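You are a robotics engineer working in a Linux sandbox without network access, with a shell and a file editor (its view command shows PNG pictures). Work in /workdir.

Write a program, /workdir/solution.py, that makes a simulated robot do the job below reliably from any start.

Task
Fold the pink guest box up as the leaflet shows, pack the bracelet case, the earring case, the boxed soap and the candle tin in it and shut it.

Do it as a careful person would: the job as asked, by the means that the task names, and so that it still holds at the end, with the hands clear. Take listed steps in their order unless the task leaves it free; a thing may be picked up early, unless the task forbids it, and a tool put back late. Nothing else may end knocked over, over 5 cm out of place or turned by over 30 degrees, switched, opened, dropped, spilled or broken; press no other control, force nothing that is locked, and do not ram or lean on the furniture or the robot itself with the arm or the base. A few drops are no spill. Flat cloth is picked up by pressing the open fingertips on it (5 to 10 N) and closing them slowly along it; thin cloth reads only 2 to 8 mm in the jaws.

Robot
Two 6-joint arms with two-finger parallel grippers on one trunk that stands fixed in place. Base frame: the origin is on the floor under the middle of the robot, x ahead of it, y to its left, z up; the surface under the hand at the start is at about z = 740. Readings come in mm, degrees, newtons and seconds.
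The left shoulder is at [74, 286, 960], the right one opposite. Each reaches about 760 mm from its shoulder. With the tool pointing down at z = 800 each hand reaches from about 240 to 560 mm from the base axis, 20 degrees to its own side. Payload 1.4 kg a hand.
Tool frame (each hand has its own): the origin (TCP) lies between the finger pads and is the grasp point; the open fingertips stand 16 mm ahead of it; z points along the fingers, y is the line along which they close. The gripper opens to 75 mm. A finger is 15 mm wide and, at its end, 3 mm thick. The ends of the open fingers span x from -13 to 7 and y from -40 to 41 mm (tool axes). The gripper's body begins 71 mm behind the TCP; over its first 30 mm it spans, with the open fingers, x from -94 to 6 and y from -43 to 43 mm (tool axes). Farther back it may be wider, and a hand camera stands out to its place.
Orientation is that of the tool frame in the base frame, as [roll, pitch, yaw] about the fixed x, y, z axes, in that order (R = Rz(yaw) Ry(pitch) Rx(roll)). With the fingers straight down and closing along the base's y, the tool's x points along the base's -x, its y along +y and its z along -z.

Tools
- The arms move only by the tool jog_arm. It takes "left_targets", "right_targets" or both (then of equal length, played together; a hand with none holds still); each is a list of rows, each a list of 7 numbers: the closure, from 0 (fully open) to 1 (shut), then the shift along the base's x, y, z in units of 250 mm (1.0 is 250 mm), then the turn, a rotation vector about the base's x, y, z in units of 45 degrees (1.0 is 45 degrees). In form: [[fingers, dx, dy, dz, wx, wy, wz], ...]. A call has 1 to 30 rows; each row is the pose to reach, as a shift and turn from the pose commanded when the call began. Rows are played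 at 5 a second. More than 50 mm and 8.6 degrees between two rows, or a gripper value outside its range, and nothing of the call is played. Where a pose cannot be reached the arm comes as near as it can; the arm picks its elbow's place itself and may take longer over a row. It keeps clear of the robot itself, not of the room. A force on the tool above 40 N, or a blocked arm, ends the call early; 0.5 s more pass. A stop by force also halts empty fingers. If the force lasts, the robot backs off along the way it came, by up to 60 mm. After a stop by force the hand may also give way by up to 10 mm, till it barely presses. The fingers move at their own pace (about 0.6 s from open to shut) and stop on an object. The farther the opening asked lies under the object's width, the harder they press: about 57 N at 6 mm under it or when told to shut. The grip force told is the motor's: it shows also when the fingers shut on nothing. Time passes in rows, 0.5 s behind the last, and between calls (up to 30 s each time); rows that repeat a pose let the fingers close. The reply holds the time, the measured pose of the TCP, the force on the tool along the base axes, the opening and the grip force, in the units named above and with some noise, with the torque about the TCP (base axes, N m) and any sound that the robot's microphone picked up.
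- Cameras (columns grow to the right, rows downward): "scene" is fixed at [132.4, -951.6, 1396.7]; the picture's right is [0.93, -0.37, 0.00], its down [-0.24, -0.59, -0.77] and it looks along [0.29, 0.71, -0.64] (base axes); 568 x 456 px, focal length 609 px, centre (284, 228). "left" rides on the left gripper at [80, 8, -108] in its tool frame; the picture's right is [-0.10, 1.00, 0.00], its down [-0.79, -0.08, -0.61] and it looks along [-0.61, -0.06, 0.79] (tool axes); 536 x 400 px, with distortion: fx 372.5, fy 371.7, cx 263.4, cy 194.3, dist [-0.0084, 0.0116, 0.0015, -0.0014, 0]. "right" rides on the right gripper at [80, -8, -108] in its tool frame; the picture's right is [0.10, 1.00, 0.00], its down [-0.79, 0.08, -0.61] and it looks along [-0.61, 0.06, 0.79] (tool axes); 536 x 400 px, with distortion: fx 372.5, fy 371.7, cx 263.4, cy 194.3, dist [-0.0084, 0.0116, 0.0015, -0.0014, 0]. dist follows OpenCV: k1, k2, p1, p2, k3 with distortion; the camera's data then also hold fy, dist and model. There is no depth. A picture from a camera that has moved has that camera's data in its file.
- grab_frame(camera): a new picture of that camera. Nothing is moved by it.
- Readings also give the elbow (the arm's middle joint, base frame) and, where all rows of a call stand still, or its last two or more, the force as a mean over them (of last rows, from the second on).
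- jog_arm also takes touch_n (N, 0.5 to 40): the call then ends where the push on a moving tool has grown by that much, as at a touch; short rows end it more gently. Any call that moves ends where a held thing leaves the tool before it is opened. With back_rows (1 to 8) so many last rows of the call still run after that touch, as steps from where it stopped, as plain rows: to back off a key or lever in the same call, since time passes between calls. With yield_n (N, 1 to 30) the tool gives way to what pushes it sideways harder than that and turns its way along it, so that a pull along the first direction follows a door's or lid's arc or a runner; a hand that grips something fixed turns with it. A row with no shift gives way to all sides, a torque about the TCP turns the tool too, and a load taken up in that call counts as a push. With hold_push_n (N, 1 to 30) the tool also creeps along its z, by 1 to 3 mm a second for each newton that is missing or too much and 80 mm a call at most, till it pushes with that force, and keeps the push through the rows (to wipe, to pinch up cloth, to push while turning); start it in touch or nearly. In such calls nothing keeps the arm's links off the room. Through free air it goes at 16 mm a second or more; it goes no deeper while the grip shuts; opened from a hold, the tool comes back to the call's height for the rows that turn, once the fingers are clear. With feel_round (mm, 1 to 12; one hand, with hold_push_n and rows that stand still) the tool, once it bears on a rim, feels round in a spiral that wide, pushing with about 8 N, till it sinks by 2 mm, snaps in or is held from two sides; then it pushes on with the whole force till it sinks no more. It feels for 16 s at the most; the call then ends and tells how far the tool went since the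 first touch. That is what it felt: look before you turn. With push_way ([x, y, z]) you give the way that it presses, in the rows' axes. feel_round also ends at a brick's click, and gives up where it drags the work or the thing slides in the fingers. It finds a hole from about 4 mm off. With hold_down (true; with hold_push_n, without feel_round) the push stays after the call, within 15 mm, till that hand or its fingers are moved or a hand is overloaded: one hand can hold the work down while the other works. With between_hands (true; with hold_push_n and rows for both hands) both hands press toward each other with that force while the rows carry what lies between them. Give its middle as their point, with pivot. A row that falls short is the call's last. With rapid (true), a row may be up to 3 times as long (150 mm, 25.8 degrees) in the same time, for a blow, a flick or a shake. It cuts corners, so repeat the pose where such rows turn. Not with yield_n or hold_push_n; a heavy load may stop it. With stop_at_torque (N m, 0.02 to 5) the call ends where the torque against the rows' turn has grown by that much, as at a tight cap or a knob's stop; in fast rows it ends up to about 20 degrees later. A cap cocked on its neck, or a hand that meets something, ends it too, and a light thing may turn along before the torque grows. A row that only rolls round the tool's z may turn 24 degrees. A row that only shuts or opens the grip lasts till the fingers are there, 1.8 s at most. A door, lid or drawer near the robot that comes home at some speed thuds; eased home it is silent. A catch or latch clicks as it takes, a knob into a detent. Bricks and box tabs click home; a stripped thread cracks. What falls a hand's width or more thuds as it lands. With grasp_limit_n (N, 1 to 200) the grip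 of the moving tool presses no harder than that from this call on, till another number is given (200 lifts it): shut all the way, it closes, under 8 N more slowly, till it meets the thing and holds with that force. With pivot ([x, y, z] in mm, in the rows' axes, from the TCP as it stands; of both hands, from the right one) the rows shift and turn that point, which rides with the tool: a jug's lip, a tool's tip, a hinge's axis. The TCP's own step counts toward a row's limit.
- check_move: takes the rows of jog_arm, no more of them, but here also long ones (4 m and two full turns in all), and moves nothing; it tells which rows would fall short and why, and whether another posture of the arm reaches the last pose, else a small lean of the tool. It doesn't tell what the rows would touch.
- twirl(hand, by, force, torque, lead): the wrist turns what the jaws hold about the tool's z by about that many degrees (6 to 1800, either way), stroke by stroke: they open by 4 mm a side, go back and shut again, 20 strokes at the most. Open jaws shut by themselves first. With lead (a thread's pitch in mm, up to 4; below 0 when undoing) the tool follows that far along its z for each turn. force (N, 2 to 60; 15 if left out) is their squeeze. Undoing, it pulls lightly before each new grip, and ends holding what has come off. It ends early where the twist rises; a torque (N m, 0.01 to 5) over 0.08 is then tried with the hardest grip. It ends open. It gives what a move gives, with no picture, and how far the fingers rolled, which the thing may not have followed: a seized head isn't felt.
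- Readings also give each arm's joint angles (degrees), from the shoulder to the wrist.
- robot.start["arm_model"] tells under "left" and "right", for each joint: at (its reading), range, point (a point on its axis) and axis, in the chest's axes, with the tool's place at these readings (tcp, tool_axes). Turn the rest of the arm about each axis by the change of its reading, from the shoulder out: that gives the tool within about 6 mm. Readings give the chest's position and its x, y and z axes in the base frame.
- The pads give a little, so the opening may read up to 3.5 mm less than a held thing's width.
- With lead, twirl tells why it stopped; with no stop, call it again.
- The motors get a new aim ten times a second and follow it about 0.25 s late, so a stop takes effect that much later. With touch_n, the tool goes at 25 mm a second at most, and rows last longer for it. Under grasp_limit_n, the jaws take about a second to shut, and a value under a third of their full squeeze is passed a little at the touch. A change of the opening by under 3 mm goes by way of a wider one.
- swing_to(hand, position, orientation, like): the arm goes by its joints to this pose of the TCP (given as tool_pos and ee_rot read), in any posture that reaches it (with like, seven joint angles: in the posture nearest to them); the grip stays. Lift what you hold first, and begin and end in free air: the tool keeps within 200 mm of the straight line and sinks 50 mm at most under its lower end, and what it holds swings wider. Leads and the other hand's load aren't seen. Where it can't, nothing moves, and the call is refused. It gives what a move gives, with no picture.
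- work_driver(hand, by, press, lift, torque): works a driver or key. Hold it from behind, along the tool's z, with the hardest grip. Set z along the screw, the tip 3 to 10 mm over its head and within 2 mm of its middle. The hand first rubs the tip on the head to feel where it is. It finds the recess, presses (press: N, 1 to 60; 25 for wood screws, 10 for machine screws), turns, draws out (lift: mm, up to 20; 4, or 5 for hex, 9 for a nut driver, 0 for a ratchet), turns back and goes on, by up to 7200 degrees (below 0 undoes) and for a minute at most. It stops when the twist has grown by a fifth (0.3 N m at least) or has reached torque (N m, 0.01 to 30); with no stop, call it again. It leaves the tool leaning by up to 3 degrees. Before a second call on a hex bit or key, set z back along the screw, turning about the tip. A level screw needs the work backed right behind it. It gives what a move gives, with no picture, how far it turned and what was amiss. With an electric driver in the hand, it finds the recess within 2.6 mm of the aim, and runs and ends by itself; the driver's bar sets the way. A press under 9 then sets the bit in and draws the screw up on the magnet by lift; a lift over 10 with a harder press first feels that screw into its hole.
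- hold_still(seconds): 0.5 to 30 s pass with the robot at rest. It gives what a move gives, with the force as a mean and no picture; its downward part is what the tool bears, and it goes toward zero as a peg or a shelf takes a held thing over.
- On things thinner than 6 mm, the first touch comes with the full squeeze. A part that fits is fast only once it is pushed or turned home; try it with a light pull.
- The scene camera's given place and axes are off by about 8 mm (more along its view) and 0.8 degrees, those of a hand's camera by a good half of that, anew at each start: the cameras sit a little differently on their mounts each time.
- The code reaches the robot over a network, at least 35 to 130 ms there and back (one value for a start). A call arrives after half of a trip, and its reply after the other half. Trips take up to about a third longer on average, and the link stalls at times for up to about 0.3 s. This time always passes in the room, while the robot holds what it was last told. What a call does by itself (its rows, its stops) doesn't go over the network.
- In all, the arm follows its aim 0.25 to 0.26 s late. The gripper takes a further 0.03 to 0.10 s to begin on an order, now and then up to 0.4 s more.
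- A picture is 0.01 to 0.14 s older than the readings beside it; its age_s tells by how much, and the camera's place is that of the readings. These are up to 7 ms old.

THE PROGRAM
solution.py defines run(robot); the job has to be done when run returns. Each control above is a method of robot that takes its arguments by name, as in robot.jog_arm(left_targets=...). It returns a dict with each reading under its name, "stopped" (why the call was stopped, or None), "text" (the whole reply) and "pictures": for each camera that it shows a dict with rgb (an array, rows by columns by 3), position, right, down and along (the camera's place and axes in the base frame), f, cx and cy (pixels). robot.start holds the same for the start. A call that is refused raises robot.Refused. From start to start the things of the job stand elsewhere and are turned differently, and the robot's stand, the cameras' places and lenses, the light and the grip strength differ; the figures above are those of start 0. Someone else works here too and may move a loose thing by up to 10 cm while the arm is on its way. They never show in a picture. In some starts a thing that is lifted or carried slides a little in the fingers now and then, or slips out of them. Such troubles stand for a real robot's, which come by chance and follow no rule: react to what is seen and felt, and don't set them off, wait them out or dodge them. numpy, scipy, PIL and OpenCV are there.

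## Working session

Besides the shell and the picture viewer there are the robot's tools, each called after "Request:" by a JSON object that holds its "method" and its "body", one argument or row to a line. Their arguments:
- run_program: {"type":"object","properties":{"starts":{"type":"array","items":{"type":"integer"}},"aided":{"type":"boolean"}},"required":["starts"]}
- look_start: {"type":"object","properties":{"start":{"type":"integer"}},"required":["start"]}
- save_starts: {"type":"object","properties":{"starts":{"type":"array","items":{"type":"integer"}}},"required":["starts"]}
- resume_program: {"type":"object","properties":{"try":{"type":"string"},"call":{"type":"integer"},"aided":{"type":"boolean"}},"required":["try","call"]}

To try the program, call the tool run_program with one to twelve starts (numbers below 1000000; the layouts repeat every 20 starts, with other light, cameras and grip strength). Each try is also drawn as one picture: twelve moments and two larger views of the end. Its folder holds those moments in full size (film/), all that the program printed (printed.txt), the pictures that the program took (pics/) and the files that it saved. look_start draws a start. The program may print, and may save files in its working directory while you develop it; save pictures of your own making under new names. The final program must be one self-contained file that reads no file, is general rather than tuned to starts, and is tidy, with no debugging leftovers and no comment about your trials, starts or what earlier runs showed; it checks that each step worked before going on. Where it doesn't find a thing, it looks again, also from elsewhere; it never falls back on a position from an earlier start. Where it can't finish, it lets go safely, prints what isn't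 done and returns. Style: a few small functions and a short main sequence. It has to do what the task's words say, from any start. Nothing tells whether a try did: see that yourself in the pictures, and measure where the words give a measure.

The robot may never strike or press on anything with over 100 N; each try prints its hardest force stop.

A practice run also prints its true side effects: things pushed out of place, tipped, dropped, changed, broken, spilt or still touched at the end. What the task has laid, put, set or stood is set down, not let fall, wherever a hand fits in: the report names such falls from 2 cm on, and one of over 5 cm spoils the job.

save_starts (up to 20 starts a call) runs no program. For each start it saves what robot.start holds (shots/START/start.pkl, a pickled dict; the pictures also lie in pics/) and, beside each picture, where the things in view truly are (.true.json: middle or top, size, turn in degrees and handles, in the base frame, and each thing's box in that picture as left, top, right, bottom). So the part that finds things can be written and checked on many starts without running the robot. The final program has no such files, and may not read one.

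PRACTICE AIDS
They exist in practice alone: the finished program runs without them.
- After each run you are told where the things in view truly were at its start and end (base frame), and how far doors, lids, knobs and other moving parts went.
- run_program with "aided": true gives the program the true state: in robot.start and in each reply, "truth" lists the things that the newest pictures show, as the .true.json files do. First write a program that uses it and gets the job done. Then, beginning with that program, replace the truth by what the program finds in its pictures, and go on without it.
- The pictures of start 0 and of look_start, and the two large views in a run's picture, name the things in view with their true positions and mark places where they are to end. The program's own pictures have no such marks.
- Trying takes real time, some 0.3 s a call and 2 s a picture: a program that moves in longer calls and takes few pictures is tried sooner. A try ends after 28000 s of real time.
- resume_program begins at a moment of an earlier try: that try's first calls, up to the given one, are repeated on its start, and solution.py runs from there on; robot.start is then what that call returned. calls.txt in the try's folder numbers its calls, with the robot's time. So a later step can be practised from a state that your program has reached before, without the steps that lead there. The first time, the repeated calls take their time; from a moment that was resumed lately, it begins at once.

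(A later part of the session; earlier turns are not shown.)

```bash
cd /workdir; cat p/c_see.py
```

```text
# ---------------------------------------------------------------- pictures

def fit(misses, prior, spread, start=None, rounds=3):
    """Robust least squares with a prior; the misses come in units of their noise.  Gives values and covariance."""
    x = prior if start is None else start
    for _ in range(rounds):
        r = misses(x)
        J = np.array([misses(x + step) - r for step in np.diag(spread) / 1000]).T * 1000
        trust = 1 / (1 + (r / max(2, 2.5 * np.median(abs(r)))) ** 2)
        covariance = np.linalg.inv(J.T @ (J * trust[:, None]) + np.eye(len(x)))
        x = x - spread * (covariance @ (J.T @ (trust * r) + (x - prior) / spread))
    return x, covariance * np.outer(spread, spread)


def camera_pose(picture):
    u, _, v = np.linalg.svd(np.array([picture[axis] for axis in ('right', 'down', 'along')], float).T)
    return vec(*picture['position']), u @ v


def hand_hulls(width):
    """Corners of the two fingers and of the gripper's body in the tool frame, with a margin."""
    fingers = [[(x, s * (width / 2 + y), z) for xs, ys, z in (((-8, 9), (-3, 5), 18), ((-90, 9), (-3, 34), -71))
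                for x in xs for y in ys] for s in (1, -1)]
    return [np.array(hull, float) for hull in fingers + [list(product((-94, 6), (-90, 90), (-66, -100)))]]


class View:
    """A picture and the pose of its camera in the world."""

    def __init__(self, picture, p, R):
        self.p, self.R, self.picture = p, R, picture
        self.rgb = cv2.GaussianBlur(picture['rgb'].astype(np.float32), (0, 0), .8)
        red, green, blue = np.log(self.rgb + 10).transpose(2, 0, 1)
        self.tone = np.dstack([green, red - green, blue - green])
        self.pink = red - green + np.minimum(blue - green, 0)
        self.votes = np.clip((self.pink - .17) * 12, -1, 1)
        self.free = np.ones(red.shape, np.float32)

    def project(self, points, p=None, R=None):
        x, y, z = ((points - (self.p if p is None else p)) @ (self.R if R is None else R)).T
        x, y, picture = x / np.maximum(z, 5), y / np.maximum(z, 5), self.picture
        k1, k2, p1, p2 = picture.get('dist', [0] * 4)[:4]
        r = np.minimum(x * x + y * y, 2)
        k = 1 + k1 * r + k2 * r * r + 2 * (p1 * y + p2 * x)
        return np.array([picture['f'] * (x * k + p2 * r) + picture['cx'],
                         picture.get('fy', picture['f']) * (y * k + p1 * r) + picture['cy']]).T

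    def hide(self, hull):
        hull = hull[(hull - self.p) @ self.R[:, 2] > 15]
        if len(hull):
            cv2.fillConvexPoly(self.free, cv2.convexHull(self.project(hull).astype(np.int32)), 0)

    def read(self, image, pixels):
        """Values at some pixels; NaN where nothing is seen."""
        grid = pixels.reshape(len(pixels), -1, 2).astype(np.float32)
        values, free = (cv2.remap(layer, grid, None, cv2.INTER_LINEAR) for layer in (image, self.free))
        values[free < .99] = np.nan
        return values.reshape(pixels.shape[:-1] + image.shape[2:])

    def cells(self, pixels):
        """The rows and columns of some pixels, and whether something is seen there."""
        inside = np.clip(pixels + .5, 0, vec(*self.free.shape[::-1]) - 1)
        column, row = inside.astype(int).transpose(2, 0, 1)
        return row, column, (inside == pixels + .5).all(2) * self.free[row, column]

    @cached_property
    def lines(self):
        """How near each pixel is to a sharp edge, for three tolerances and twelve directions."""
        gx, gy = (cv2.Sobel(self.tone * np.float32((1, 2, 2)), -1, 1 - k, k) / 8 for k in (0, 1))
        a, b = (cv2.GaussianBlur(part.sum(2), (0, 0), 1) for part in (gx * gx - gy * gy, 2 * gx * gy))
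        angle, steep = np.arctan2(b, a) / 2, np.hypot(a, b) ** .5
        rows, columns = np.indices(steep.shape, np.float32)
        near, far = ([cv2.remap(steep, columns + d * np.cos(angle), rows + d * np.sin(angle), cv2.INTER_LINEAR)
                      for d in (-reach, reach)] for reach in (1, 4))
        sharp = np.maximum(steep - .8 * np.minimum(*far), 0) * (steep >= np.maximum(*near))
        sharp = np.uint8(255 * sharp ** 2 / (sharp ** 2 + .009 ** 2))
        ways = [sharp * (abs(np.sin(angle - np.pi * k / 12)) > .93) for k in range(12)]
        return {size: np.array([cv2.GaussianBlur(cv2.dilate(way, np.ones((size, size))), (0, 0), size / 3) for way in ways])
                for size in (3, 7, 13)}

    def across(self, points, alongs, outs):
        """Pixels of points on edges, and the directions in the picture along and across these edges."""
        pixels = self.project(points)
        along = self.project(points + alongs) - pixels
        along /= np.linalg.norm(along, axis=1, keepdims=True) + 1e-9
        normal = along[:, ::-1] * (1, -1)
        return pixels, along, normal * np.sign(((self.project(points + outs) - pixels) * normal).sum(1, keepdims=True))

    def drops(self, edges, reach):
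        """How steeply the pink ends at steps across each edge."""
        pixels, along, normal = self.across(*edges)
        steps = np.arange(-reach - 3, reach + 3.1, .5)
        line = pixels[:, None] + normal[:, None] * (steps[:, None] + .55)
        pink = sum(self.read(self.pink, line + along[:, None] * shift) for shift in (-2, 0, 2)) / 3
        return pixels, normal, steps[5:-5], -ndimage.gaussian_filter1d(pink, 1.6, order=1, truncate=3)[:, 5:-5] / .03

    def find_edges(self, edges, reach):
        """Which edges are seen within reach of where they are expected, their pixels and their normals."""
        pixels, normal, steps, drop = self.drops(edges, reach)
        peak = np.nan_to_num(np.minimum(drop, 1 + drop / 5) * np.exp(-(steps / reach / 1.3) ** 2))[:, 1:-1].argmax(1) + 1
        before, top, after = (drop[np.arange(len(peak)), peak + k] for k in (-1, 0, 1))
        offset = steps[peak] + np.clip((before - after) / np.minimum(before + after - 2 * top, -1e-6) / 4, -1.5, 1.5)
        found = (top > .6) & np.isfinite(offset)
        return found, (pixels + normal * offset[:, None])[found], normal[found]


# ---------------------------------------------------------------- seeing the box

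def blank_map():
    """The number of the panel at each mm of the flat blank, counted from 1."""
    numbers = np.zeros((800, 800), np.uint8)
    for number, (_, _, _, outline) in enumerate(PANELS.values(), 1):
        cv2.fillPoly(numbers, [np.round(outline[:, 1::-1] + 400).astype(np.int32)], number)
    return numbers


def blank_edges():
    """Points along the outlines of the flat panels: panel, place, directions along and out, is it cut, is it a slot's."""
    rows = []
    for number, outline in [*enumerate(panel[3] for panel in PANELS.values()), *((0, slot) for slot in SLOTS)]:
        for a, b in zip(outline, np.roll(outline, -1, 0)):
            along = (b - a) / norm(b - a)
            for point in np.linspace(a + 3 * along, b - 3 * along, int(norm(b - a) / 5) * (norm(b - a) > 9)):
                x, y, _ = np.round(point + 2.4 * np.cross(along, Z) + 400).astype(int)
                rows.append((number, point, along, np.cross(along, Z), BLANK[x, y] == 0, len(outline) == 2))
    return [np.array(column) for column in zip(*rows)]


SLOTS = [np.array([(30 * s, 85.7, 0), (65 * s, 85.7, 0)]) for s in (1, -1)]
BLANK = blank_map()
EDGES = blank_edges()


def depth(Rs, ts, eye, points):
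    """Where the sight lines to some points first meet a panel, as shares of their lengths."""
    start = np.einsum('kij,ki->kj', Rs, eye - ts)[:, None]
    ways = (points - eye) @ Rs
    shares = (-CARD / 2 - start[..., 2]) / (ways[..., 2] + 1e-9)
    x, y = np.clip(start[..., :2] + ways[..., :2] * shares[..., None] + 400.5, 0, 799).astype(int).transpose(2, 0, 1)
    return np.where((BLANK[x, y] == np.arange(1, len(Rs) + 1)[:, None]) & (shares > 0), shares, np.inf).min(0)


def stacked(box):
    return [np.array(column) for column in zip(*list(box.frames().values())[1:])]


def carried(frames, panel, flat):
    """Where some points of the flat panels have come to."""
    return np.einsum('kij,kj->ki', frames[0][panel], flat) + frames[1][panel]


def box_edges(box, eye, names=PANELS):
    """The edges where pink ends as seen from a place: their panels and flat places, and how they lie in the world."""
    Rs, ts = stacked(box)
    rolled = box.bend['ridge'] > 80
    wanted = np.array([name in names and not (rolled and ('front ear' in name or name == 'inner')) for name in PANELS])
    panel, flat, along, out, cut, slot = (column[wanted[EDGES[0]] & ~(EDGES[5] & rolled)] for column in EDGES)
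    below = ((eye - ts) * Rs[:, :, 2]).sum(1)[panel] < -CARD / 2
    flat = flat - np.outer(below, Z) * CARD
    flat = flat - np.outer(slot, 1.7 * np.ones(3)) * out
    point, along, out, back = (np.einsum('kij,kj->ki', Rs[panel], v) for v in (flat, along, out, np.outer(2 * below - 1, Z)))
    point = point + ts[panel]
    shown = depth(Rs, ts, eye, point) > 1 - 2.5 / np.linalg.norm(point - eye, axis=1)
    beside = np.cross(along, point - eye)
    beside *= np.sign((beside * (out + .2 * back)).sum(1, keepdims=True)) / np.linalg.norm(beside, axis=1, keepdims=True)
    bare = np.isinf(depth(Rs, ts, eye, point + 2.4 * beside)) & np.isinf(depth(Rs, ts, eye, point + 7 * beside))
    keep = shown & (bare | slot | cut & ((out * (eye - point)).sum(1) > .4 * np.linalg.norm(point - eye, axis=1)))
    return panel[keep], flat[keep], (point[keep], along[keep], beside[keep])


def search_blank(views, near, reach, turns):
    """Slides and turns the flat blank to where it best covers the pink in the pictures."""
    steps = np.arange(-reach - 400, reach + 400, 4.)
    grid = np.stack([*np.meshgrid(steps, steps, indexing='ij'), np.zeros((len(steps),) * 2)], -1) + near
    votes = sum(np.nan_to_num(view.read(view.votes, view.project(grid))) for view in views)
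    best = (-np.inf,)
    for yaw in turns:
        shape = ndimage.rotate(BLANK[::4, ::4] > 0, yaw, reshape=False, order=0)
        pattern = 2. * shape - ndimage.binary_dilation(shape, iterations=9)
        scores = cv2.matchTemplate(votes.astype(np.float32), pattern.astype(np.float32), cv2.TM_CCORR)
        best = max(best, (scores.max() / shape.sum(), yaw, np.unravel_index(scores.argmax(), scores.shape)))
    return best[0], near + vec(*best[2], 0) * 4 - (X + Y) * reach, best[1]


def place_camera(view, box, reaches):
    """Corrects a camera's pose by the edges of the flat blank; gives its covariance, or None if they do not fit."""
    p, R, x = view.p, view.R, np.zeros(6)
    for reach in reaches:
        edges = box_edges(box, view.p)[2]
        found, pixels, normals = view.find_edges(edges, reach)
        if found.sum() < 50:
            return None

        def misses(x):
            return ((view.project(edges[0][found], p + x[:3], turn(x[3:]) @ R) - pixels) * normals).sum(1) / max(.3, reach / 16)

        x, covariance = fit(misses, np.zeros(6), vec(30, 30, 30, 4, 4, 4), x)
        view.p, view.R = p + x[:3], turn(x[3:]) @ R
    expected = np.isfinite(view.read(view.pink, view.project(edges[0]))).sum()
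    if (abs(misses(x)) < 4).sum() < .66 * expected: note('   camera', x, expected, (abs(misses(x)) < 4).sum(), np.median(abs(misses(x))).round(2))
    return covariance * 12 if (abs(misses(x)) < 4).sum() > .6 * expected else None


def take(robot, arm):
    """A picture of a hand's camera, with what the hands hide left out."""
    picture = robot.link.grab_frame(camera=arm.name)['pictures'][arm.name]
    p, R = camera_pose(picture)
    R = R @ arm.mount[1].T
    q = arm.angles(p - R @ arm.mount[0], R)[0]
    view = View(picture, *arm.camera(q, arm.travel))
    view.q, view.card = q, arm.card
    p, R = arm.tool(q, arm.travel)
    for hulls in zip(hand_hulls(robot.width(arm)), hand_hulls(robot.width(arm) if arm is robot.holder else arm.aim.width)):
        view.hide(np.vstack(hulls) @ R.T + p)
    B, t = arm.to_world()
    view.hide(TRUNK @ B.T + t)
    for centre, radius in zip(robot.in_world(robot.other(arm)), RADII + 14):
        view.hide(centre + radius * np.array([(cos(a), sin(a), 0) for a in range(0, 360, 45)]) @ view.R.T)
    record(robot, arm, view)
    return view


def viewpoint(arm, target, yaw, tilt, toward, distance):
    """The aim at which a hand's camera has a target in the middle of its free view."""
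    R = down(yaw, tilt, toward)
    return Aim(target - R @ (arm.mount[0] + vec(-sin(25), 0, cos(25)) * distance - TIP), R, 0.)


def in_sight(arm, aim, target):
    """Whether the trunk leaves the view from an aim to a target and its surroundings free."""
    B, t = arm.to_world()
    eye, target = (aim.p + aim.R @ (arm.mount[0] - TIP) - t) @ B, (target - t) @ B
    return np.interp(TRUNK[-1, 2], (target[2], eye[2]), (target[0], eye[0])) > TRUNK[-1, 0] + 45


def find_blank(robot):
    """Makes the flat blank the world frame."""
    for arm in (robot.left, robot.right):
        arm.base, arm.errors = (np.eye(3), BOARD * Z), USUAL_ERRORS
        arm.aim = robot.now(arm)
    arms = sorted((robot.left, robot.right), key=lambda arm: -arm.sign * arm.aim.p[1])
    for ahead, aside in ((300, 190), (360, 110), (280, 330)):
        for arm in arms:
            robot.fly(arm, Aim(vec(ahead, -aside * arm.sign, 215), down(15 * arm.sign), 0.), 0)
            robot.swing(arm, arm.aim)
        views = [take(robot, arm) for arm in arms]
        picture = robot.link.grab_frame(camera='scene')['pictures']['scene']
        p, R = camera_pose(picture)
        views.append(View(picture, p - BOARD * Z, R))
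        views[-1].free[views[-1].rgb.max(2) < 105] = 0
        score, at, yaw = search_blank(views, vec(400, 0, 0), 400, np.arange(-40, 41, 2.))
        note('blank', score, at, yaw)
        if score > .5:
            for arm in arms:
                arm.base = turn(Z * yaw), at + BOARD * Z
                arm.aim = robot.now(arm)
            return
    raise Failed('the blank was not found')


def varied_views(robot, arm):
    """Pictures of the flat blank, each from another posture of the arm."""
    dice = np.random.default_rng(1)
    for yaw in np.linspace(-95, 95, 12) * arm.sign:
        for _ in range(300):
            target = vec(dice.uniform(-110, 110), dice.uniform(-150, 150) - 60 - 70 * arm.sign, 0)
            aim = viewpoint(arm, target, yaw + dice.uniform(-30, 30), *dice.uniform((0, 0, 250), (38, 360, 360)))
            room, balls = arm.survey([aim])
            if aim.p[2] > 75 and room > 20 and in_sight(arm, aim, target) and arm_gap(balls, robot.lying(robot.other(arm))) > 30:
                robot.fly(arm, aim, 0)
                yield take(robot, arm)
                break


def calibrate(robot, arm):
    """Finds the errors of an arm's readings from pictures of the flat blank."""
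    sights, tints = [], []

    def misses(errors):
        poses = [arm.camera(q, travel, errors, weight) for q, travel, weight, *_ in sights]
        return np.concatenate([scale @ np.r_[p - at, turn_of(R @ axes.T)] for (p, R), (*_, at, axes, scale) in zip(poses, sights)])

    for view in varied_views(robot, arm):
        if len(sights) < 3:
            _, at, yaw = search_blank([view], NONE, 80, np.arange(-8, 9, 2.))
            view.p, view.R = turn(-Z * yaw) @ (view.p - at), turn(-Z * yaw) @ view.R
        covariance = place_camera(view, robot.box, (30, 30, 20, 12, 8, 5, 3, 3))
        if covariance is not None:
            scale = np.linalg.cholesky(np.linalg.inv(covariance + np.diag([.35 ** 2] * 3 + [.09 ** 2] * 3))).T
            sights.append((view.q, arm.travel, arm.weight(view.q), view.p, view.R, scale))
            tints.append(view.tone[view.votes * view.free > .9][::20, 1:])
            arm.errors, _ = fit(misses, USUAL_ERRORS, ERROR_SPREAD, arm.errors, 4)
            arm.aim = robot.now(arm)
    if len(sights) < 6:
        raise Failed(f'the {arm.name} camera does not see the blank well')
    note(arm.name, len(sights), np.array2string(arm.errors, precision=2), np.sqrt((misses(arm.errors).reshape(-1, 6) ** 2).mean(1)))
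    arm.card = np.median(np.vstack(tints), 0)


def look(robot, arm, target, yaw, distance=310):
    """Takes a picture of a target from about this yaw and distance."""
    leans = [(0, 0)] + list(product((15, 30), (0, 90 * arm.sign, 180))) + [(45, 0)]
    aims = [viewpoint(arm, target, yaw + more, *lean, distance - less)
            for less, more, lean in product((0, 40, 80), (0, -25, 25, -50, 50), leans)]
    aims.sort(key=lambda aim: not in_sight(arm, aim, target))
    _, (aim,), _ = robot.choose([(arm, [aim]) for aim in aims if aim.p[2] > 60], robot.things(), enough=12)
    robot.fly(arm, aim)
    return take(robot, arm)


def cover(view, box):
    """How well the box covers the pink in a picture, in pixels."""
    shape = np.zeros(view.pink.shape, np.uint8)
    for R, t, panel in zip(*stacked(box), PANELS.values()):
        corners = view.project((panel[3] - Z * CARD / 2) @ R.T + t)
        cv2.fillPoly(shape, [np.round(corners * 8).astype(np.int32)], 1, shift=3)
    return float((view.votes * view.free)[shape > 0].sum())


def edge_votes(view, box, names):
    """For each edge point of some panels, whether the pink ends there: from -1 to 1, and 0 if it is not in sight."""
    edges = box_edges(box, view.p, names)[2]
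    return np.nan_to_num(np.clip(view.drops(edges, 2)[3].max(1) - .8, -.6, 1)) if len(edges[0]) else np.zeros(0)


def search_box(box, views, names):
    """The state of the box that roughly fits some pictures."""
    def score(x, moving=()):
        trial = box.varied(x, names)
        return sum(cover(view, trial) / 30 + (edge_votes(view, trial, moving).sum() if moving else 0) for view in views)

    guess = x = box.state(names)
    for step in (24, 8, 3):
        for _ in range(8):
            ways = [x] + [x + np.r_[way, np.zeros(len(names))] * step * sign for sign in (1, -1)
                          for way in (X, Y, Z / 4, np.r_[box.way(-1, 0, 0)[:2], .25])]
            x = max(ways, key=score)
            if x is ways[0]:
                break
        for k, name in enumerate(names, 3):
            bends = np.arange(-70 if 'ear' in name else 0, 125, 2.5 if step < 5 else 5)
            x = max((np.r_[x[:k], bend, x[k + 1:]] for bend in bends),
                    key=lambda x: score(x, family(name) * (step < 5)) - abs(x[k] - guess[k]) / 15)
    return x


def fit_box(box, views, names):
    """Fits the box and the named creases to some pictures; gives it, and the share of its edges that then fit."""
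    x, shifts = search_box(box, views, names), np.zeros(2 * len(views))
    for reach in (8, 5, 3, 3):
        sights = []
        for view in views:
            panel, flat, edges = box_edges(box.varied(x, names), view.p)
            found, pixels, normals = view.find_edges(edges, reach)
            sights.append((view, panel[found], flat[found], pixels, normals))

        def misses(x):
            frames = stacked(box.varied(x, names))
            return np.concatenate([((view.project(carried(frames, panel, flat)) + shift - pixels) * normals).sum(1) / .7
                                   for (view, panel, flat, pixels, normals), shift
                                   in zip(sights, x[3 + len(names):].reshape(-1, 2))] + [[0]])

        x, _ = fit(misses, np.r_[x[:3 + len(names)], shifts], np.r_[8, 8, 3, [10] * len(names), shifts + .7])
    box = box.varied(x, names)
    votes = np.concatenate([edge_votes(view, box, PANELS) for view in views])
    return box, (votes > 0).sum() / ((votes != 0).sum() + 12)


def outlooks(robot, arm, names):
    """Aims from which a camera could judge the box and the named creases, and the information that each would give."""
    box, dice, found = robot.box, np.random.default_rng(2), []
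    middle, balls = box.rims(names or ['floor']).mean(0), robot.in_world(robot.other(arm))
    nudged = [stacked(box.varied(box.state(names) + step, names)) for step in np.diag([1, 1, .4] + [1.5] * len(names))]
    for _ in range(400):
        target = (3 * middle + box.at) / 4 + dice.uniform(-80, 80, 3) * (1, 1, 0)
        aim = viewpoint(arm, target, *dice.uniform((-100, 0, 0, 250), (100, 35, 360, 350)))
        if len(found) < 70 and aim.p[2] > 75 and in_sight(arm, aim, target) and arm.solve(aim)[2] > 12:
            eye = aim.p + aim.R @ (arm.mount[0] - TIP)
            panel, flat, (points, _, beside) = box_edges(box, eye)
            x, y, z = ((points - eye) @ aim.R @ arm.mount[1]).T
            free = (abs(x) < .68 * z) & (y > -.49 * z) & (y < np.minimum(1.2 * abs(x) - .25 * z, .28 * z))
            rays = (points - eye) / np.linalg.norm(points - eye, axis=1, keepdims=True)
            free &= (((balls - eye) ** 2).sum(1) - (rays @ (balls - eye).T) ** 2 > (RADII + 14) ** 2).all(1)
            J = np.array([((carried(frames, panel, flat) - points) * beside).sum(1) * free * 100 / z for frames in nudged])
            found.append((aim, J @ J.T))
    return found


def see(robot, arm, *names):
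    """Looks where the box is and how the named creases are bent; from more sides while the pictures fit badly."""
    views, known, choices = [], np.eye(3 + len(names)) / 30, outlooks(robot, arm, names)
    while len(views) < 4 and choices:
        def doubt(choice):
            again = sum(norm(view.p - choice[0].p - choice[0].R @ (arm.mount[0] - TIP)) < 90 for view in views)
            return np.trace(np.linalg.inv(known + choice[1])) * (1 + again + norm(turn_of(choice[0].R @ arm.aim.R.T)) / 200)

        choices.sort(key=doubt)
        _, (aim,), _ = robot.choose([(arm, [aim]) for aim, _ in choices], robot.things(), enough=12)
        known = known + next(told for choice, told in choices if choice is aim)
        robot.fly(arm, aim)
        TAG[0] = f'see {len(views)} ' + ','.join(names)
        views.append(take(robot, arm))
        if len(views) > 1:
            box, share = fit_box(robot.box, views, names)
            seen(robot, box, names, share, known)
            if share > .75 - .1 * len(views):
                robot.box.__dict__ = box.__dict__
                return
    raise Failed('the box does not look as expected')
```

```bash
cd /workdir; cat p/c_see2.py p/d_pack.py p/f_main.py
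```

```text
# ---------------------------------------------------------------- seeing the items

def item_edges(item):
    """Points on an item's edges in its own axes: place, direction, the normals of both faces there, and weight."""
    half, rows = item.size / 2, []
    if item.round:
        for out in (vec(cos(a), sin(a), 0) for a in range(0, 360, 20)):
            rows += [(out * share * half + up * half, np.cross(Z, out), side, up, weight / 18) for share, up, side, weight
                     in ((.8, Z, Z, .6), (1, Z, out, .4), (1, -Z, out, .3))]
    else:
        for (along, one, two), s, t in product(((X, Y, Z), (Y, X, Z), (Z, X, Y)), (1, -1), (1, -1)):
            shares = (-.4, .4) if along is Z else (-.8, -.4, 0, .4, .8)
            rows += [(along * half * k + (s * one + t * two) * (half - .5), along, s * one, t * two,
                      .05 if two is Z and t > 0 else .025) for k in shares]
    return [np.array(column) for column in zip(*rows)]


def item_fits(view, item, ats, Rs, tolerance):
    """For many poses of an item: how much of its edges the picture shows, and how much of them is in sight."""
    flat, along, one, two, weight = item_edges(item)
    points, eyes = ats[:, None] + flat @ Rs.transpose(0, 2, 1), np.einsum('nij,ni->nj', Rs, view.p - ats)
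    facing = np.maximum(*(eyes @ normal.T - (flat * normal).sum(1) for normal in (one, two))) > 0
    pixels, ahead = view.project(points), view.project(points + along @ Rs.transpose(0, 2, 1))
    way = np.round(np.arctan2(*(ahead - pixels).T[::-1]).T * 12 / np.pi).astype(int) % 12
    row, column, seen = view.cells(pixels)
    weight = weight * facing * seen
    return (weight * view.lines[tolerance][way, row, column]).sum(1) / 255, weight.sum(1)


def tint_fits(view, item, ats, Rs):
    """For many poses of an item: how far the colour of its top is off, from 0 to 1, and 0 where it is not in sight."""
    points = ats[:, None] + (item.outline(30) * (.9 if item.round else .7) + Z * item.size[2] / 2) @ Rs.transpose(0, 2, 1)
    row, column, seen = view.cells(view.project(points))
    off = np.linalg.norm(view.tone[row, column, 1:] - view.card - item.tint, axis=2)
    return (np.clip(off / (.2 if item.round else .08) - .5, 0, 1) * seen).mean(1)


def refine_item(item, views, at, R, spread):
    """The pose near a guess at which an item best fits some pictures; also how well it fits and how much is in sight."""
    dice, mean, scatter = np.random.default_rng(0), np.zeros(6), spread
    for tolerance in (13, 13, 7, 7, 7, 3, 3, 3, 3):
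        tries = mean + dice.normal(size=(300, 6)) * scatter
        Rs = Rotation.from_rotvec(np.radians(tries[:, 3:])).as_matrix() @ R
        shown, sight = np.sum([item_fits(view, item, at + tries[:, :3], Rs, tolerance) for view in views], 0)
        best = np.argsort(.3 * sight - shown + .006 * ((tries / spread) ** 2).sum(1))[:24]
        mean, scatter = tries[best].mean(0), tries[best].std(0) + .04 * spread
    return at + mean[:3], turn(mean[3:]) @ R, (shown / (sight + .05))[best].mean(), sight[best].mean()


def fit_item(item, view, spread=(8, 8, 3, 3, 3, 6)):
    """Corrects an item's pose by a close picture; False if it is not there."""
    at, R, share, sight = refine_item(item, [view], item.at, item.R, vec(*spread))
    spotted(item, at, R, 'fit', share, sight)
    if share < .47 or sight < .35:
        return False
    item.at, item.R = at, R
    return True


def merits(item, views, ats, Rs, tolerance):
    """For many poses of an item: how well its edges and its colour agree with some pictures."""
    shown, sight, off = np.sum([(*item_fits(view, item, ats, Rs, tolerance), tint_fits(view, item, ats, Rs)) for view in views], 0)
    return (shown - .5 * off) / (sight + .4)


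def spot_item(item, views, low, high, level):
    """Searches some pictures for an item that lies at about a level between two corners; gives (merit, item, pose)."""
    grid = np.array([(x, y, level + item.size[2] / 2) for x, y in product(*(np.arange(a, b, 8) for a, b in zip(low, high)))])
    upright = np.tile(np.eye(3), (len(grid), 1, 1))
    grid = grid[np.any([(tint_fits(view, item, grid, upright) < .7) & (item_fits(view, item, grid, upright, 13)[1] > .4)
                        for view in views], 0)]
    if not len(grid):
        return []
    Rs = np.array([turn(Z * yaw) for yaw in range(0, item.period, 12)])
    scores, finds = np.array([merits(item, views, grid, np.tile(R, (len(grid), 1, 1)), 13) for R in Rs]), []
    while len(finds) < 5 and scores.max() > .25:
        way, place = np.unravel_index(scores.argmax(), scores.shape)
        at, R, _, _ = refine_item(item, views, grid[place], Rs[way], vec(5, 5, 4, 7, 7, 6))
        finds.append((merits(item, views, at[None], R[None], 3)[0], item, at, R))
        scores[:, np.linalg.norm(grid - grid[place], axis=1) < 15] = 0
    return finds


def confirm(robot, finds):
    """Looks closely, from two sides, at the likeliest places of the items that are still missing."""
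    for merit, item, at, R in sorted(finds, key=lambda find: -find[0]):
        if item.at is None and merit > (.3 if distance(robot.things(False), at[None]) > 16 else .55):
            arm, TAG[0] = robot.nearer(at), 'close ' + item.name
            try:
                views = [look(robot, arm, at, yaw * arm.sign, 240) for yaw in (30, -35)]
            except NoRoom:
                continue
            at, R, _, _ = refine_item(item, views, at, R, vec(6, 6, 5, 7, 7, 6))
            spotted(item, at, R, 'confirm', merit, merits(item, views, at[None], R[None], 3)[0])
            if merits(item, views, at[None], R[None], 3)[0] > .4:
                item.at, item.R = at, R


def find_items(robot):
    """Looks over the ends of the board for the items that are missing, again from other sides if need be."""
    for yaws in ((0, 0, 0, 55), (50, -40, 50, -40)):
        missing, finds = [item for item in robot.items if item.at is None], []
        for arm, y in ((robot.left, 330), (robot.right, -450)) * bool(missing):
            TAG[0] = 'survey'
            trunk = robot.box.at[0] - robot.in_base(arm)[0] + TRUNK[-1, 0]
            xs = np.linspace(max(-110, trunk + 60), 130, 3)
            views = [look(robot, arm, vec(x, y, 0), yaw * arm.sign, 340) for x, yaw in zip((*xs, xs[1] - 20), yaws)]
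            finds += [find for item in missing for find in spot_item(item, views, (trunk, y - 230), (300, y + 270), -6)]
        confirm(robot, finds)
    for item in robot.items:
        if item.at is None:
            raise Failed(f'the {item.name} was not found')


def find_again(robot, item, near):
    """Looks for an item round the place where it was lost, and then everywhere."""
    arm, item.at, TAG[0] = robot.nearer(near), None, 'again ' + item.name
    views = [look(robot, arm, vec(near[0] + x, near[1], 0), yaw * arm.sign, 340) for x, yaw in ((-50, 0), (50, 0), (0, 55))]
    for level in (-4, 14):
        if item.at is None:
            confirm(robot, spot_item(item, views, near[:2] - 150, near[:2] + 150, level))
    find_items(robot)
# ---------------------------------------------------------------- moving the items

def grip_aim(item, at, yaw, spin, lean, clearance):
    """The jaws across an item that lies so, the hand leaning about their closing line."""
    across = item.size[0 if spin % 180 == 90 else 1]
    return Aim(at - 4.5 * Z, down(yaw + spin, lean, yaw + spin), min(OPEN, across + clearance))


def carry_plans(robot, item, goals, leans, skews):
    """Ways to pick an item up and set it down at one of the goals, given as (middle, yaw)."""
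    spins = range(0, 360, 30 if item.round else 180 if item.size[0] > OPEN else 90)
    arms, things, plans = {robot.nearer(item.at + Y * d): 0 for d in (0, -120, 120)}, robot.things(but=item), []
    for skew, lean, spin, arm in product(skews, leans, spins, arms):
        pick = grip_aim(item, item.at, heading(item.R) + skew, spin, lean, 24 + abs(skew))
        if len(plans) < 300 and arm.survey([pick, raised(pick, pick.p[2] + 30)], things)[0] > -8:
            puts = [grip_aim(item, at, yaw, again, lean, 8 + abs(skew)) for (at, yaw), again in product(goals, spins)
                    if item.period < 180 or (again - spin) % 180 == 0]
            plans += [(arm, [pick, raised(put, 80), put]) for put in puts]
    return plans


def grips(robot, arm, item):
    return robot.width(arm) > item.size[1] - 8


def pick_up(robot, arm, item, pick):
    """Looks again from just above the item and grasps it; False if it was not there."""
    robot.fly(arm, robot.highest(arm, pick._replace(p=pick.p + 20 * Z - 14 * pick.R[:, 2], width=OPEN), pick.p[2] + 64))
    at, yaw, TAG[0] = item.at, heading(item.R), 'pick ' + item.name
    if not fit_item(item, take(robot, arm)) or norm(item.at - at) > 25:
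        return False
    pick = pick._replace(p=pick.p + item.at - at, R=turn(Z * (heading(item.R) - yaw) * (not item.round)) @ pick.R)
    robot.move(arm, pick._replace(p=pick.p + 26 * Z))
    pick = pick._replace(p=pick.p + robot.home_in(arm))
    robot.move(arm, pick._replace(rows=4), pick._replace(rows=1))
    tell(robot, 'at', arm)
    if robot.now(arm).p[2] < item.at[2] + 4:
        robot.shut(arm, 30)
        tell(robot, 'shut', arm)
        if grips(robot, arm, item):
            hand = robot.now(arm)
            item.seat, item.at, robot.holder = (hand.R.T @ (item.at - hand.p), hand.R.T @ item.R), None, arm
            return True
    robot.move(arm, pick._replace(rows=3), pick._replace(p=pick.p + 30 * Z))
    return False


def follow(item, hand):
    item.at, item.R = hand.p + hand.R @ item.seat[0], hand.R @ item.seat[1]


def put_down(robot, arm, item, put):
    """Carries the item, sees how it sits in the jaws and sets it down; False if it is then not seen there."""
    held = put._replace(width=0.)
    robot.fly(arm, robot.highest(arm, held, max(held.p[2] + 25, robot.clearance(held.p, held.p) - 10)))
    if not grips(robot, arm, item):
        raise HeldUp(f'the {item.name} slipped out')
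    hand, TAG[0] = robot.now(arm), 'held ' + item.name
    follow(item, hand)
    fit_item(item, take(robot, arm), (8, 8, 7, 6, 6, 6))
    item.seat, item.at = (hand.R.T @ (item.at - hand.p), hand.R.T @ item.R), None
    note('   seat', item.seat[0])
    held = held._replace(p=put.p + 4.5 * Z - held.R @ item.seat[0])
    robot.move(arm, held._replace(p=held.p + 30 * Z))
    held = held._replace(p=held.p + robot.home_in(arm))
    robot.move(arm, held._replace(p=held.p + 8 * Z), held._replace(force=-4 * Z, rows=4))
    tell(robot, 'down', arm)
    follow(item, robot.now(arm))
    item.R, robot.holder, put = turn(Z * heading(item.R)), None, held._replace(width=put.width)
    robot.move(arm, put._replace(rows=3), put._replace(rows=1), raised(put, 70))
    robot.move(arm, raised(put, 70)._replace(width=OPEN, rows=2))
    TAG[0] = 'put ' + item.name
    return fit_item(item, take(robot, arm))


def shift_item(robot, item, goals, leans, skews=(0,), least=-8):
    """Tries to pick an item up and set it down at one of the goals; ends knowing where it then is."""
    plans = carry_plans(robot, item, goals, leans, skews)
    arm, (pick, _, put), _ = robot.choose(plans, robot.things(but=item), least=least, enough=9)
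    try:
        if pick_up(robot, arm, item, pick) and put_down(robot, arm, item, put):
            return
    except HeldUp:
        item.at = robot.now(arm).p
        robot.wait(1)
        robot.holder = robot.holder if grips(robot, arm, item) else None
        robot.free()
        if robot.holder:
            put_down(robot, arm, item, pick)
    find_again(robot, item, item.at)


def free_places(robot, item, zone):
    """Level places for an item, clear of a zone and of the other items, the best first."""
    others, places, handy = robot.things(False, item), [], robot.box.at[0] - robot.in_base(robot.nearer(item.at))[0] + 390
    for x, y, yaw in product(range(-120, 121, 20), range(240, 500, 20), (0, 90)[:1 + (item.size[0] > item.size[1])]):
        at = vec(x, y if robot.nearer(item.at) is robot.left else -60 - y, 0)
        outline = item.outline(16) @ turn(Z * yaw).T + at
        on_board = (abs(outline[:, :2] - (0, -22)) < (150, 435)).all(1)
        if on_board.all() or abs(outline[:, 1] + 22).min() > 448:
            room = min(distance(outline, zone) - 10, 2 * (distance(outline, others) - 25), 70)
            if room > 0:
                level = -CARD if on_board.all() else -12
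                cost = .1 * abs(y) + .6 * max(abs(x - handy) - 50, 0) - room - 2 * level
                places.append((cost, at + Z * (level + item.size[2] / 2), yaw))
    return [place[1:] for place in sorted(places, key=lambda place: place[0])[:12]]


def set_aside(robot, item, zone):
    shift_item(robot, item, free_places(robot, item, zone), (0, 15, -15, 30, -30, 38, 44), (0, 15, -15, 28, -28))


def clear(robot, zone):
    """Moves the items out of a zone, given as points."""
    for item, _ in product(robot.items, range(4)):
        if distance(item.rim(), zone) < 9 and not is_packed(robot.box, item):
            note('in the way', item.name)
            set_aside(robot, item, np.vstack([zone, robot.box.rims()]))


def is_packed(box, item):
    """Whether an item lies low in the box and leaves room for the lid's wings and flap."""
    x, y, z = ((item.rim() - box.at) @ turn(Z * box.yaw)).T
    return abs(x).max() < 78 and -90 < y.min() and y.max() < 78 and z.max() < 51


def pack(robot, item):
    """Puts an item in its place in the box, by way of a handier place if it has to be gripped anew."""
    box, least = robot.box, 3
    goal = box.place(*item.place, item.size[2] / 2)
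    for tries in range(9):
        if is_packed(box, item) and norm(item.at - goal) < 8 + 4 * tries:
            return
        try:
            shift_item(robot, item, [(goal, box.yaw)], (0, 12, 24, -12, -24), least=least)
        except NoRoom:
            if is_packed(box, item):
                return
            least -= 3
            if norm(item.at - goal) > 150:
                set_aside(robot, item, box.rims())
    raise Failed(f'the {item.name} is not in its place')
# ---------------------------------------------------------------- the job

# Areas (x from, to, y from, to) for the middle of the box, within which the arms reach it well.
FRONT = [(338, 352, -130, 60), (338, 382, -90, 60), (338, 405, -45, 60), (338, 420, -10, 60)]
FAR = [FRONT[0], (338, 380, -90, 60)]
NEAR = [(378, *area[1:]) for area in FRONT[1:]]
MIDDLE = [(380, 392, -15, 15)]


def get_ready(robot):
    """Finds the blank, calibrates the arms on it and finds the items."""
    if robot.right.card is None:
        TAG[0] = 'find'
        find_blank(robot)
        set_true_base(robot)
        robot.park_both(robot.left)
        for arm in (robot.left, robot.right):
            TAG[0] = 'cal'
            calibrate(robot, arm)
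            robot.park(arm)


def fold_sides(robot):
    box, sides = robot.box, [('near side', NEAR), ('far side', FAR)]
    for name, areas in sides[::1 if robot.in_base(robot.right)[0] > 385 else -1]:
        if not is_set(box, name, 155):
            bring(robot, areas)
            fold_up(robot, name, (66, 75, 50, 20, -10), [(0, 82), (20, 82), (0, 110), (20, 125), (55, 95)], 155)


def fold_back_ears(robot):
    bring(robot, FRONT)
    fold_ears(robot, robot.right, 'back', [(0, 82), (0, 110)], 158)


def fold_front_ears(robot):
    bring(robot, FRONT)
    lift_inner_wall(robot, 17)
    bring(robot, FRONT)
    fold_ears(robot, robot.left, 'front', [(-15, 55), (-15, 120)], 151)


def fold_wings_and_flap(robot):
    wings = [('far wing', 336, -115, 58, 160), ('near wing', 378, -68, 100, 160)][::1 if robot.box.at[0] < 58 else -1]
    for name, nearest, least, most, top in wings + [('flap', 380, -100, 100, 115)]:
        if not is_set(robot.box, name, top):
            bring(robot, [(nearest, 420, -36, 60)], least, most)
            fold_up(robot, name, (0, 20, -20), [(0, -50), (0, -25), (0, 0)], top)


def pack_all(robot):
    for item in robot.items:
        pack(robot, item)


# What is done, by which function, and which creases may have changed when it fails.
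STEPS = [('finding the blank', get_ready, None),
         ('finding the items', find_items, None),
         ('folding the sides', fold_sides, [family('near side'), family('far side')]),
         ('folding the back ears', fold_back_ears, []),
         ('folding the front ears', fold_front_ears, [['inner']]),
         ('locking the front wall', fold_front, []),
         ('folding the wings and the flap', fold_wings_and_flap, [['near wing'], ['far wing'], ['flap']]),
         ('raising the back wall', raise_lid, [['back', 'lid']]),
         ('packing the items', pack_all, [[]]),
         ('shutting the lid', shut_lid, [])]


def attempt(robot, step, creases):
    """Does a step; where it fails, frees the hands, looks afresh and tries again.  Gives the last trouble, if any."""
    trouble = None
    for _ in range(4):
        try:
            if trouble:
                note('RETRY', repr(trouble), [f.name for f in traceback.extract_tb(trouble.__traceback__)])
                tell(robot, 'retry')
                robot.free()
            if trouble and creases is not None:
                robot.park_both(robot.left)
                for names in creases:
                    see(robot, robot.nearer(robot.box.rims(names or ['floor']).mean(0)), *names)
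                find_items(robot)
                if isinstance(trouble, NoRoom):
                    bring(robot, MIDDLE)
            step(robot)
            keep(robot, step.__name__)
            return None
        except Failed as error:
            trouble = error
    return trouble


def run(link):
    robot = Robot(link)
    for number, (_, step, creases) in enumerate(STEPS):
        trouble = attempt(robot, step, creases)
        if trouble:
            with suppress(Failed):
                robot.free()
            print(f'Stopped, since {trouble}.  Not done:', '; '.join(what for what, _, _ in STEPS[number:]))
            return
```

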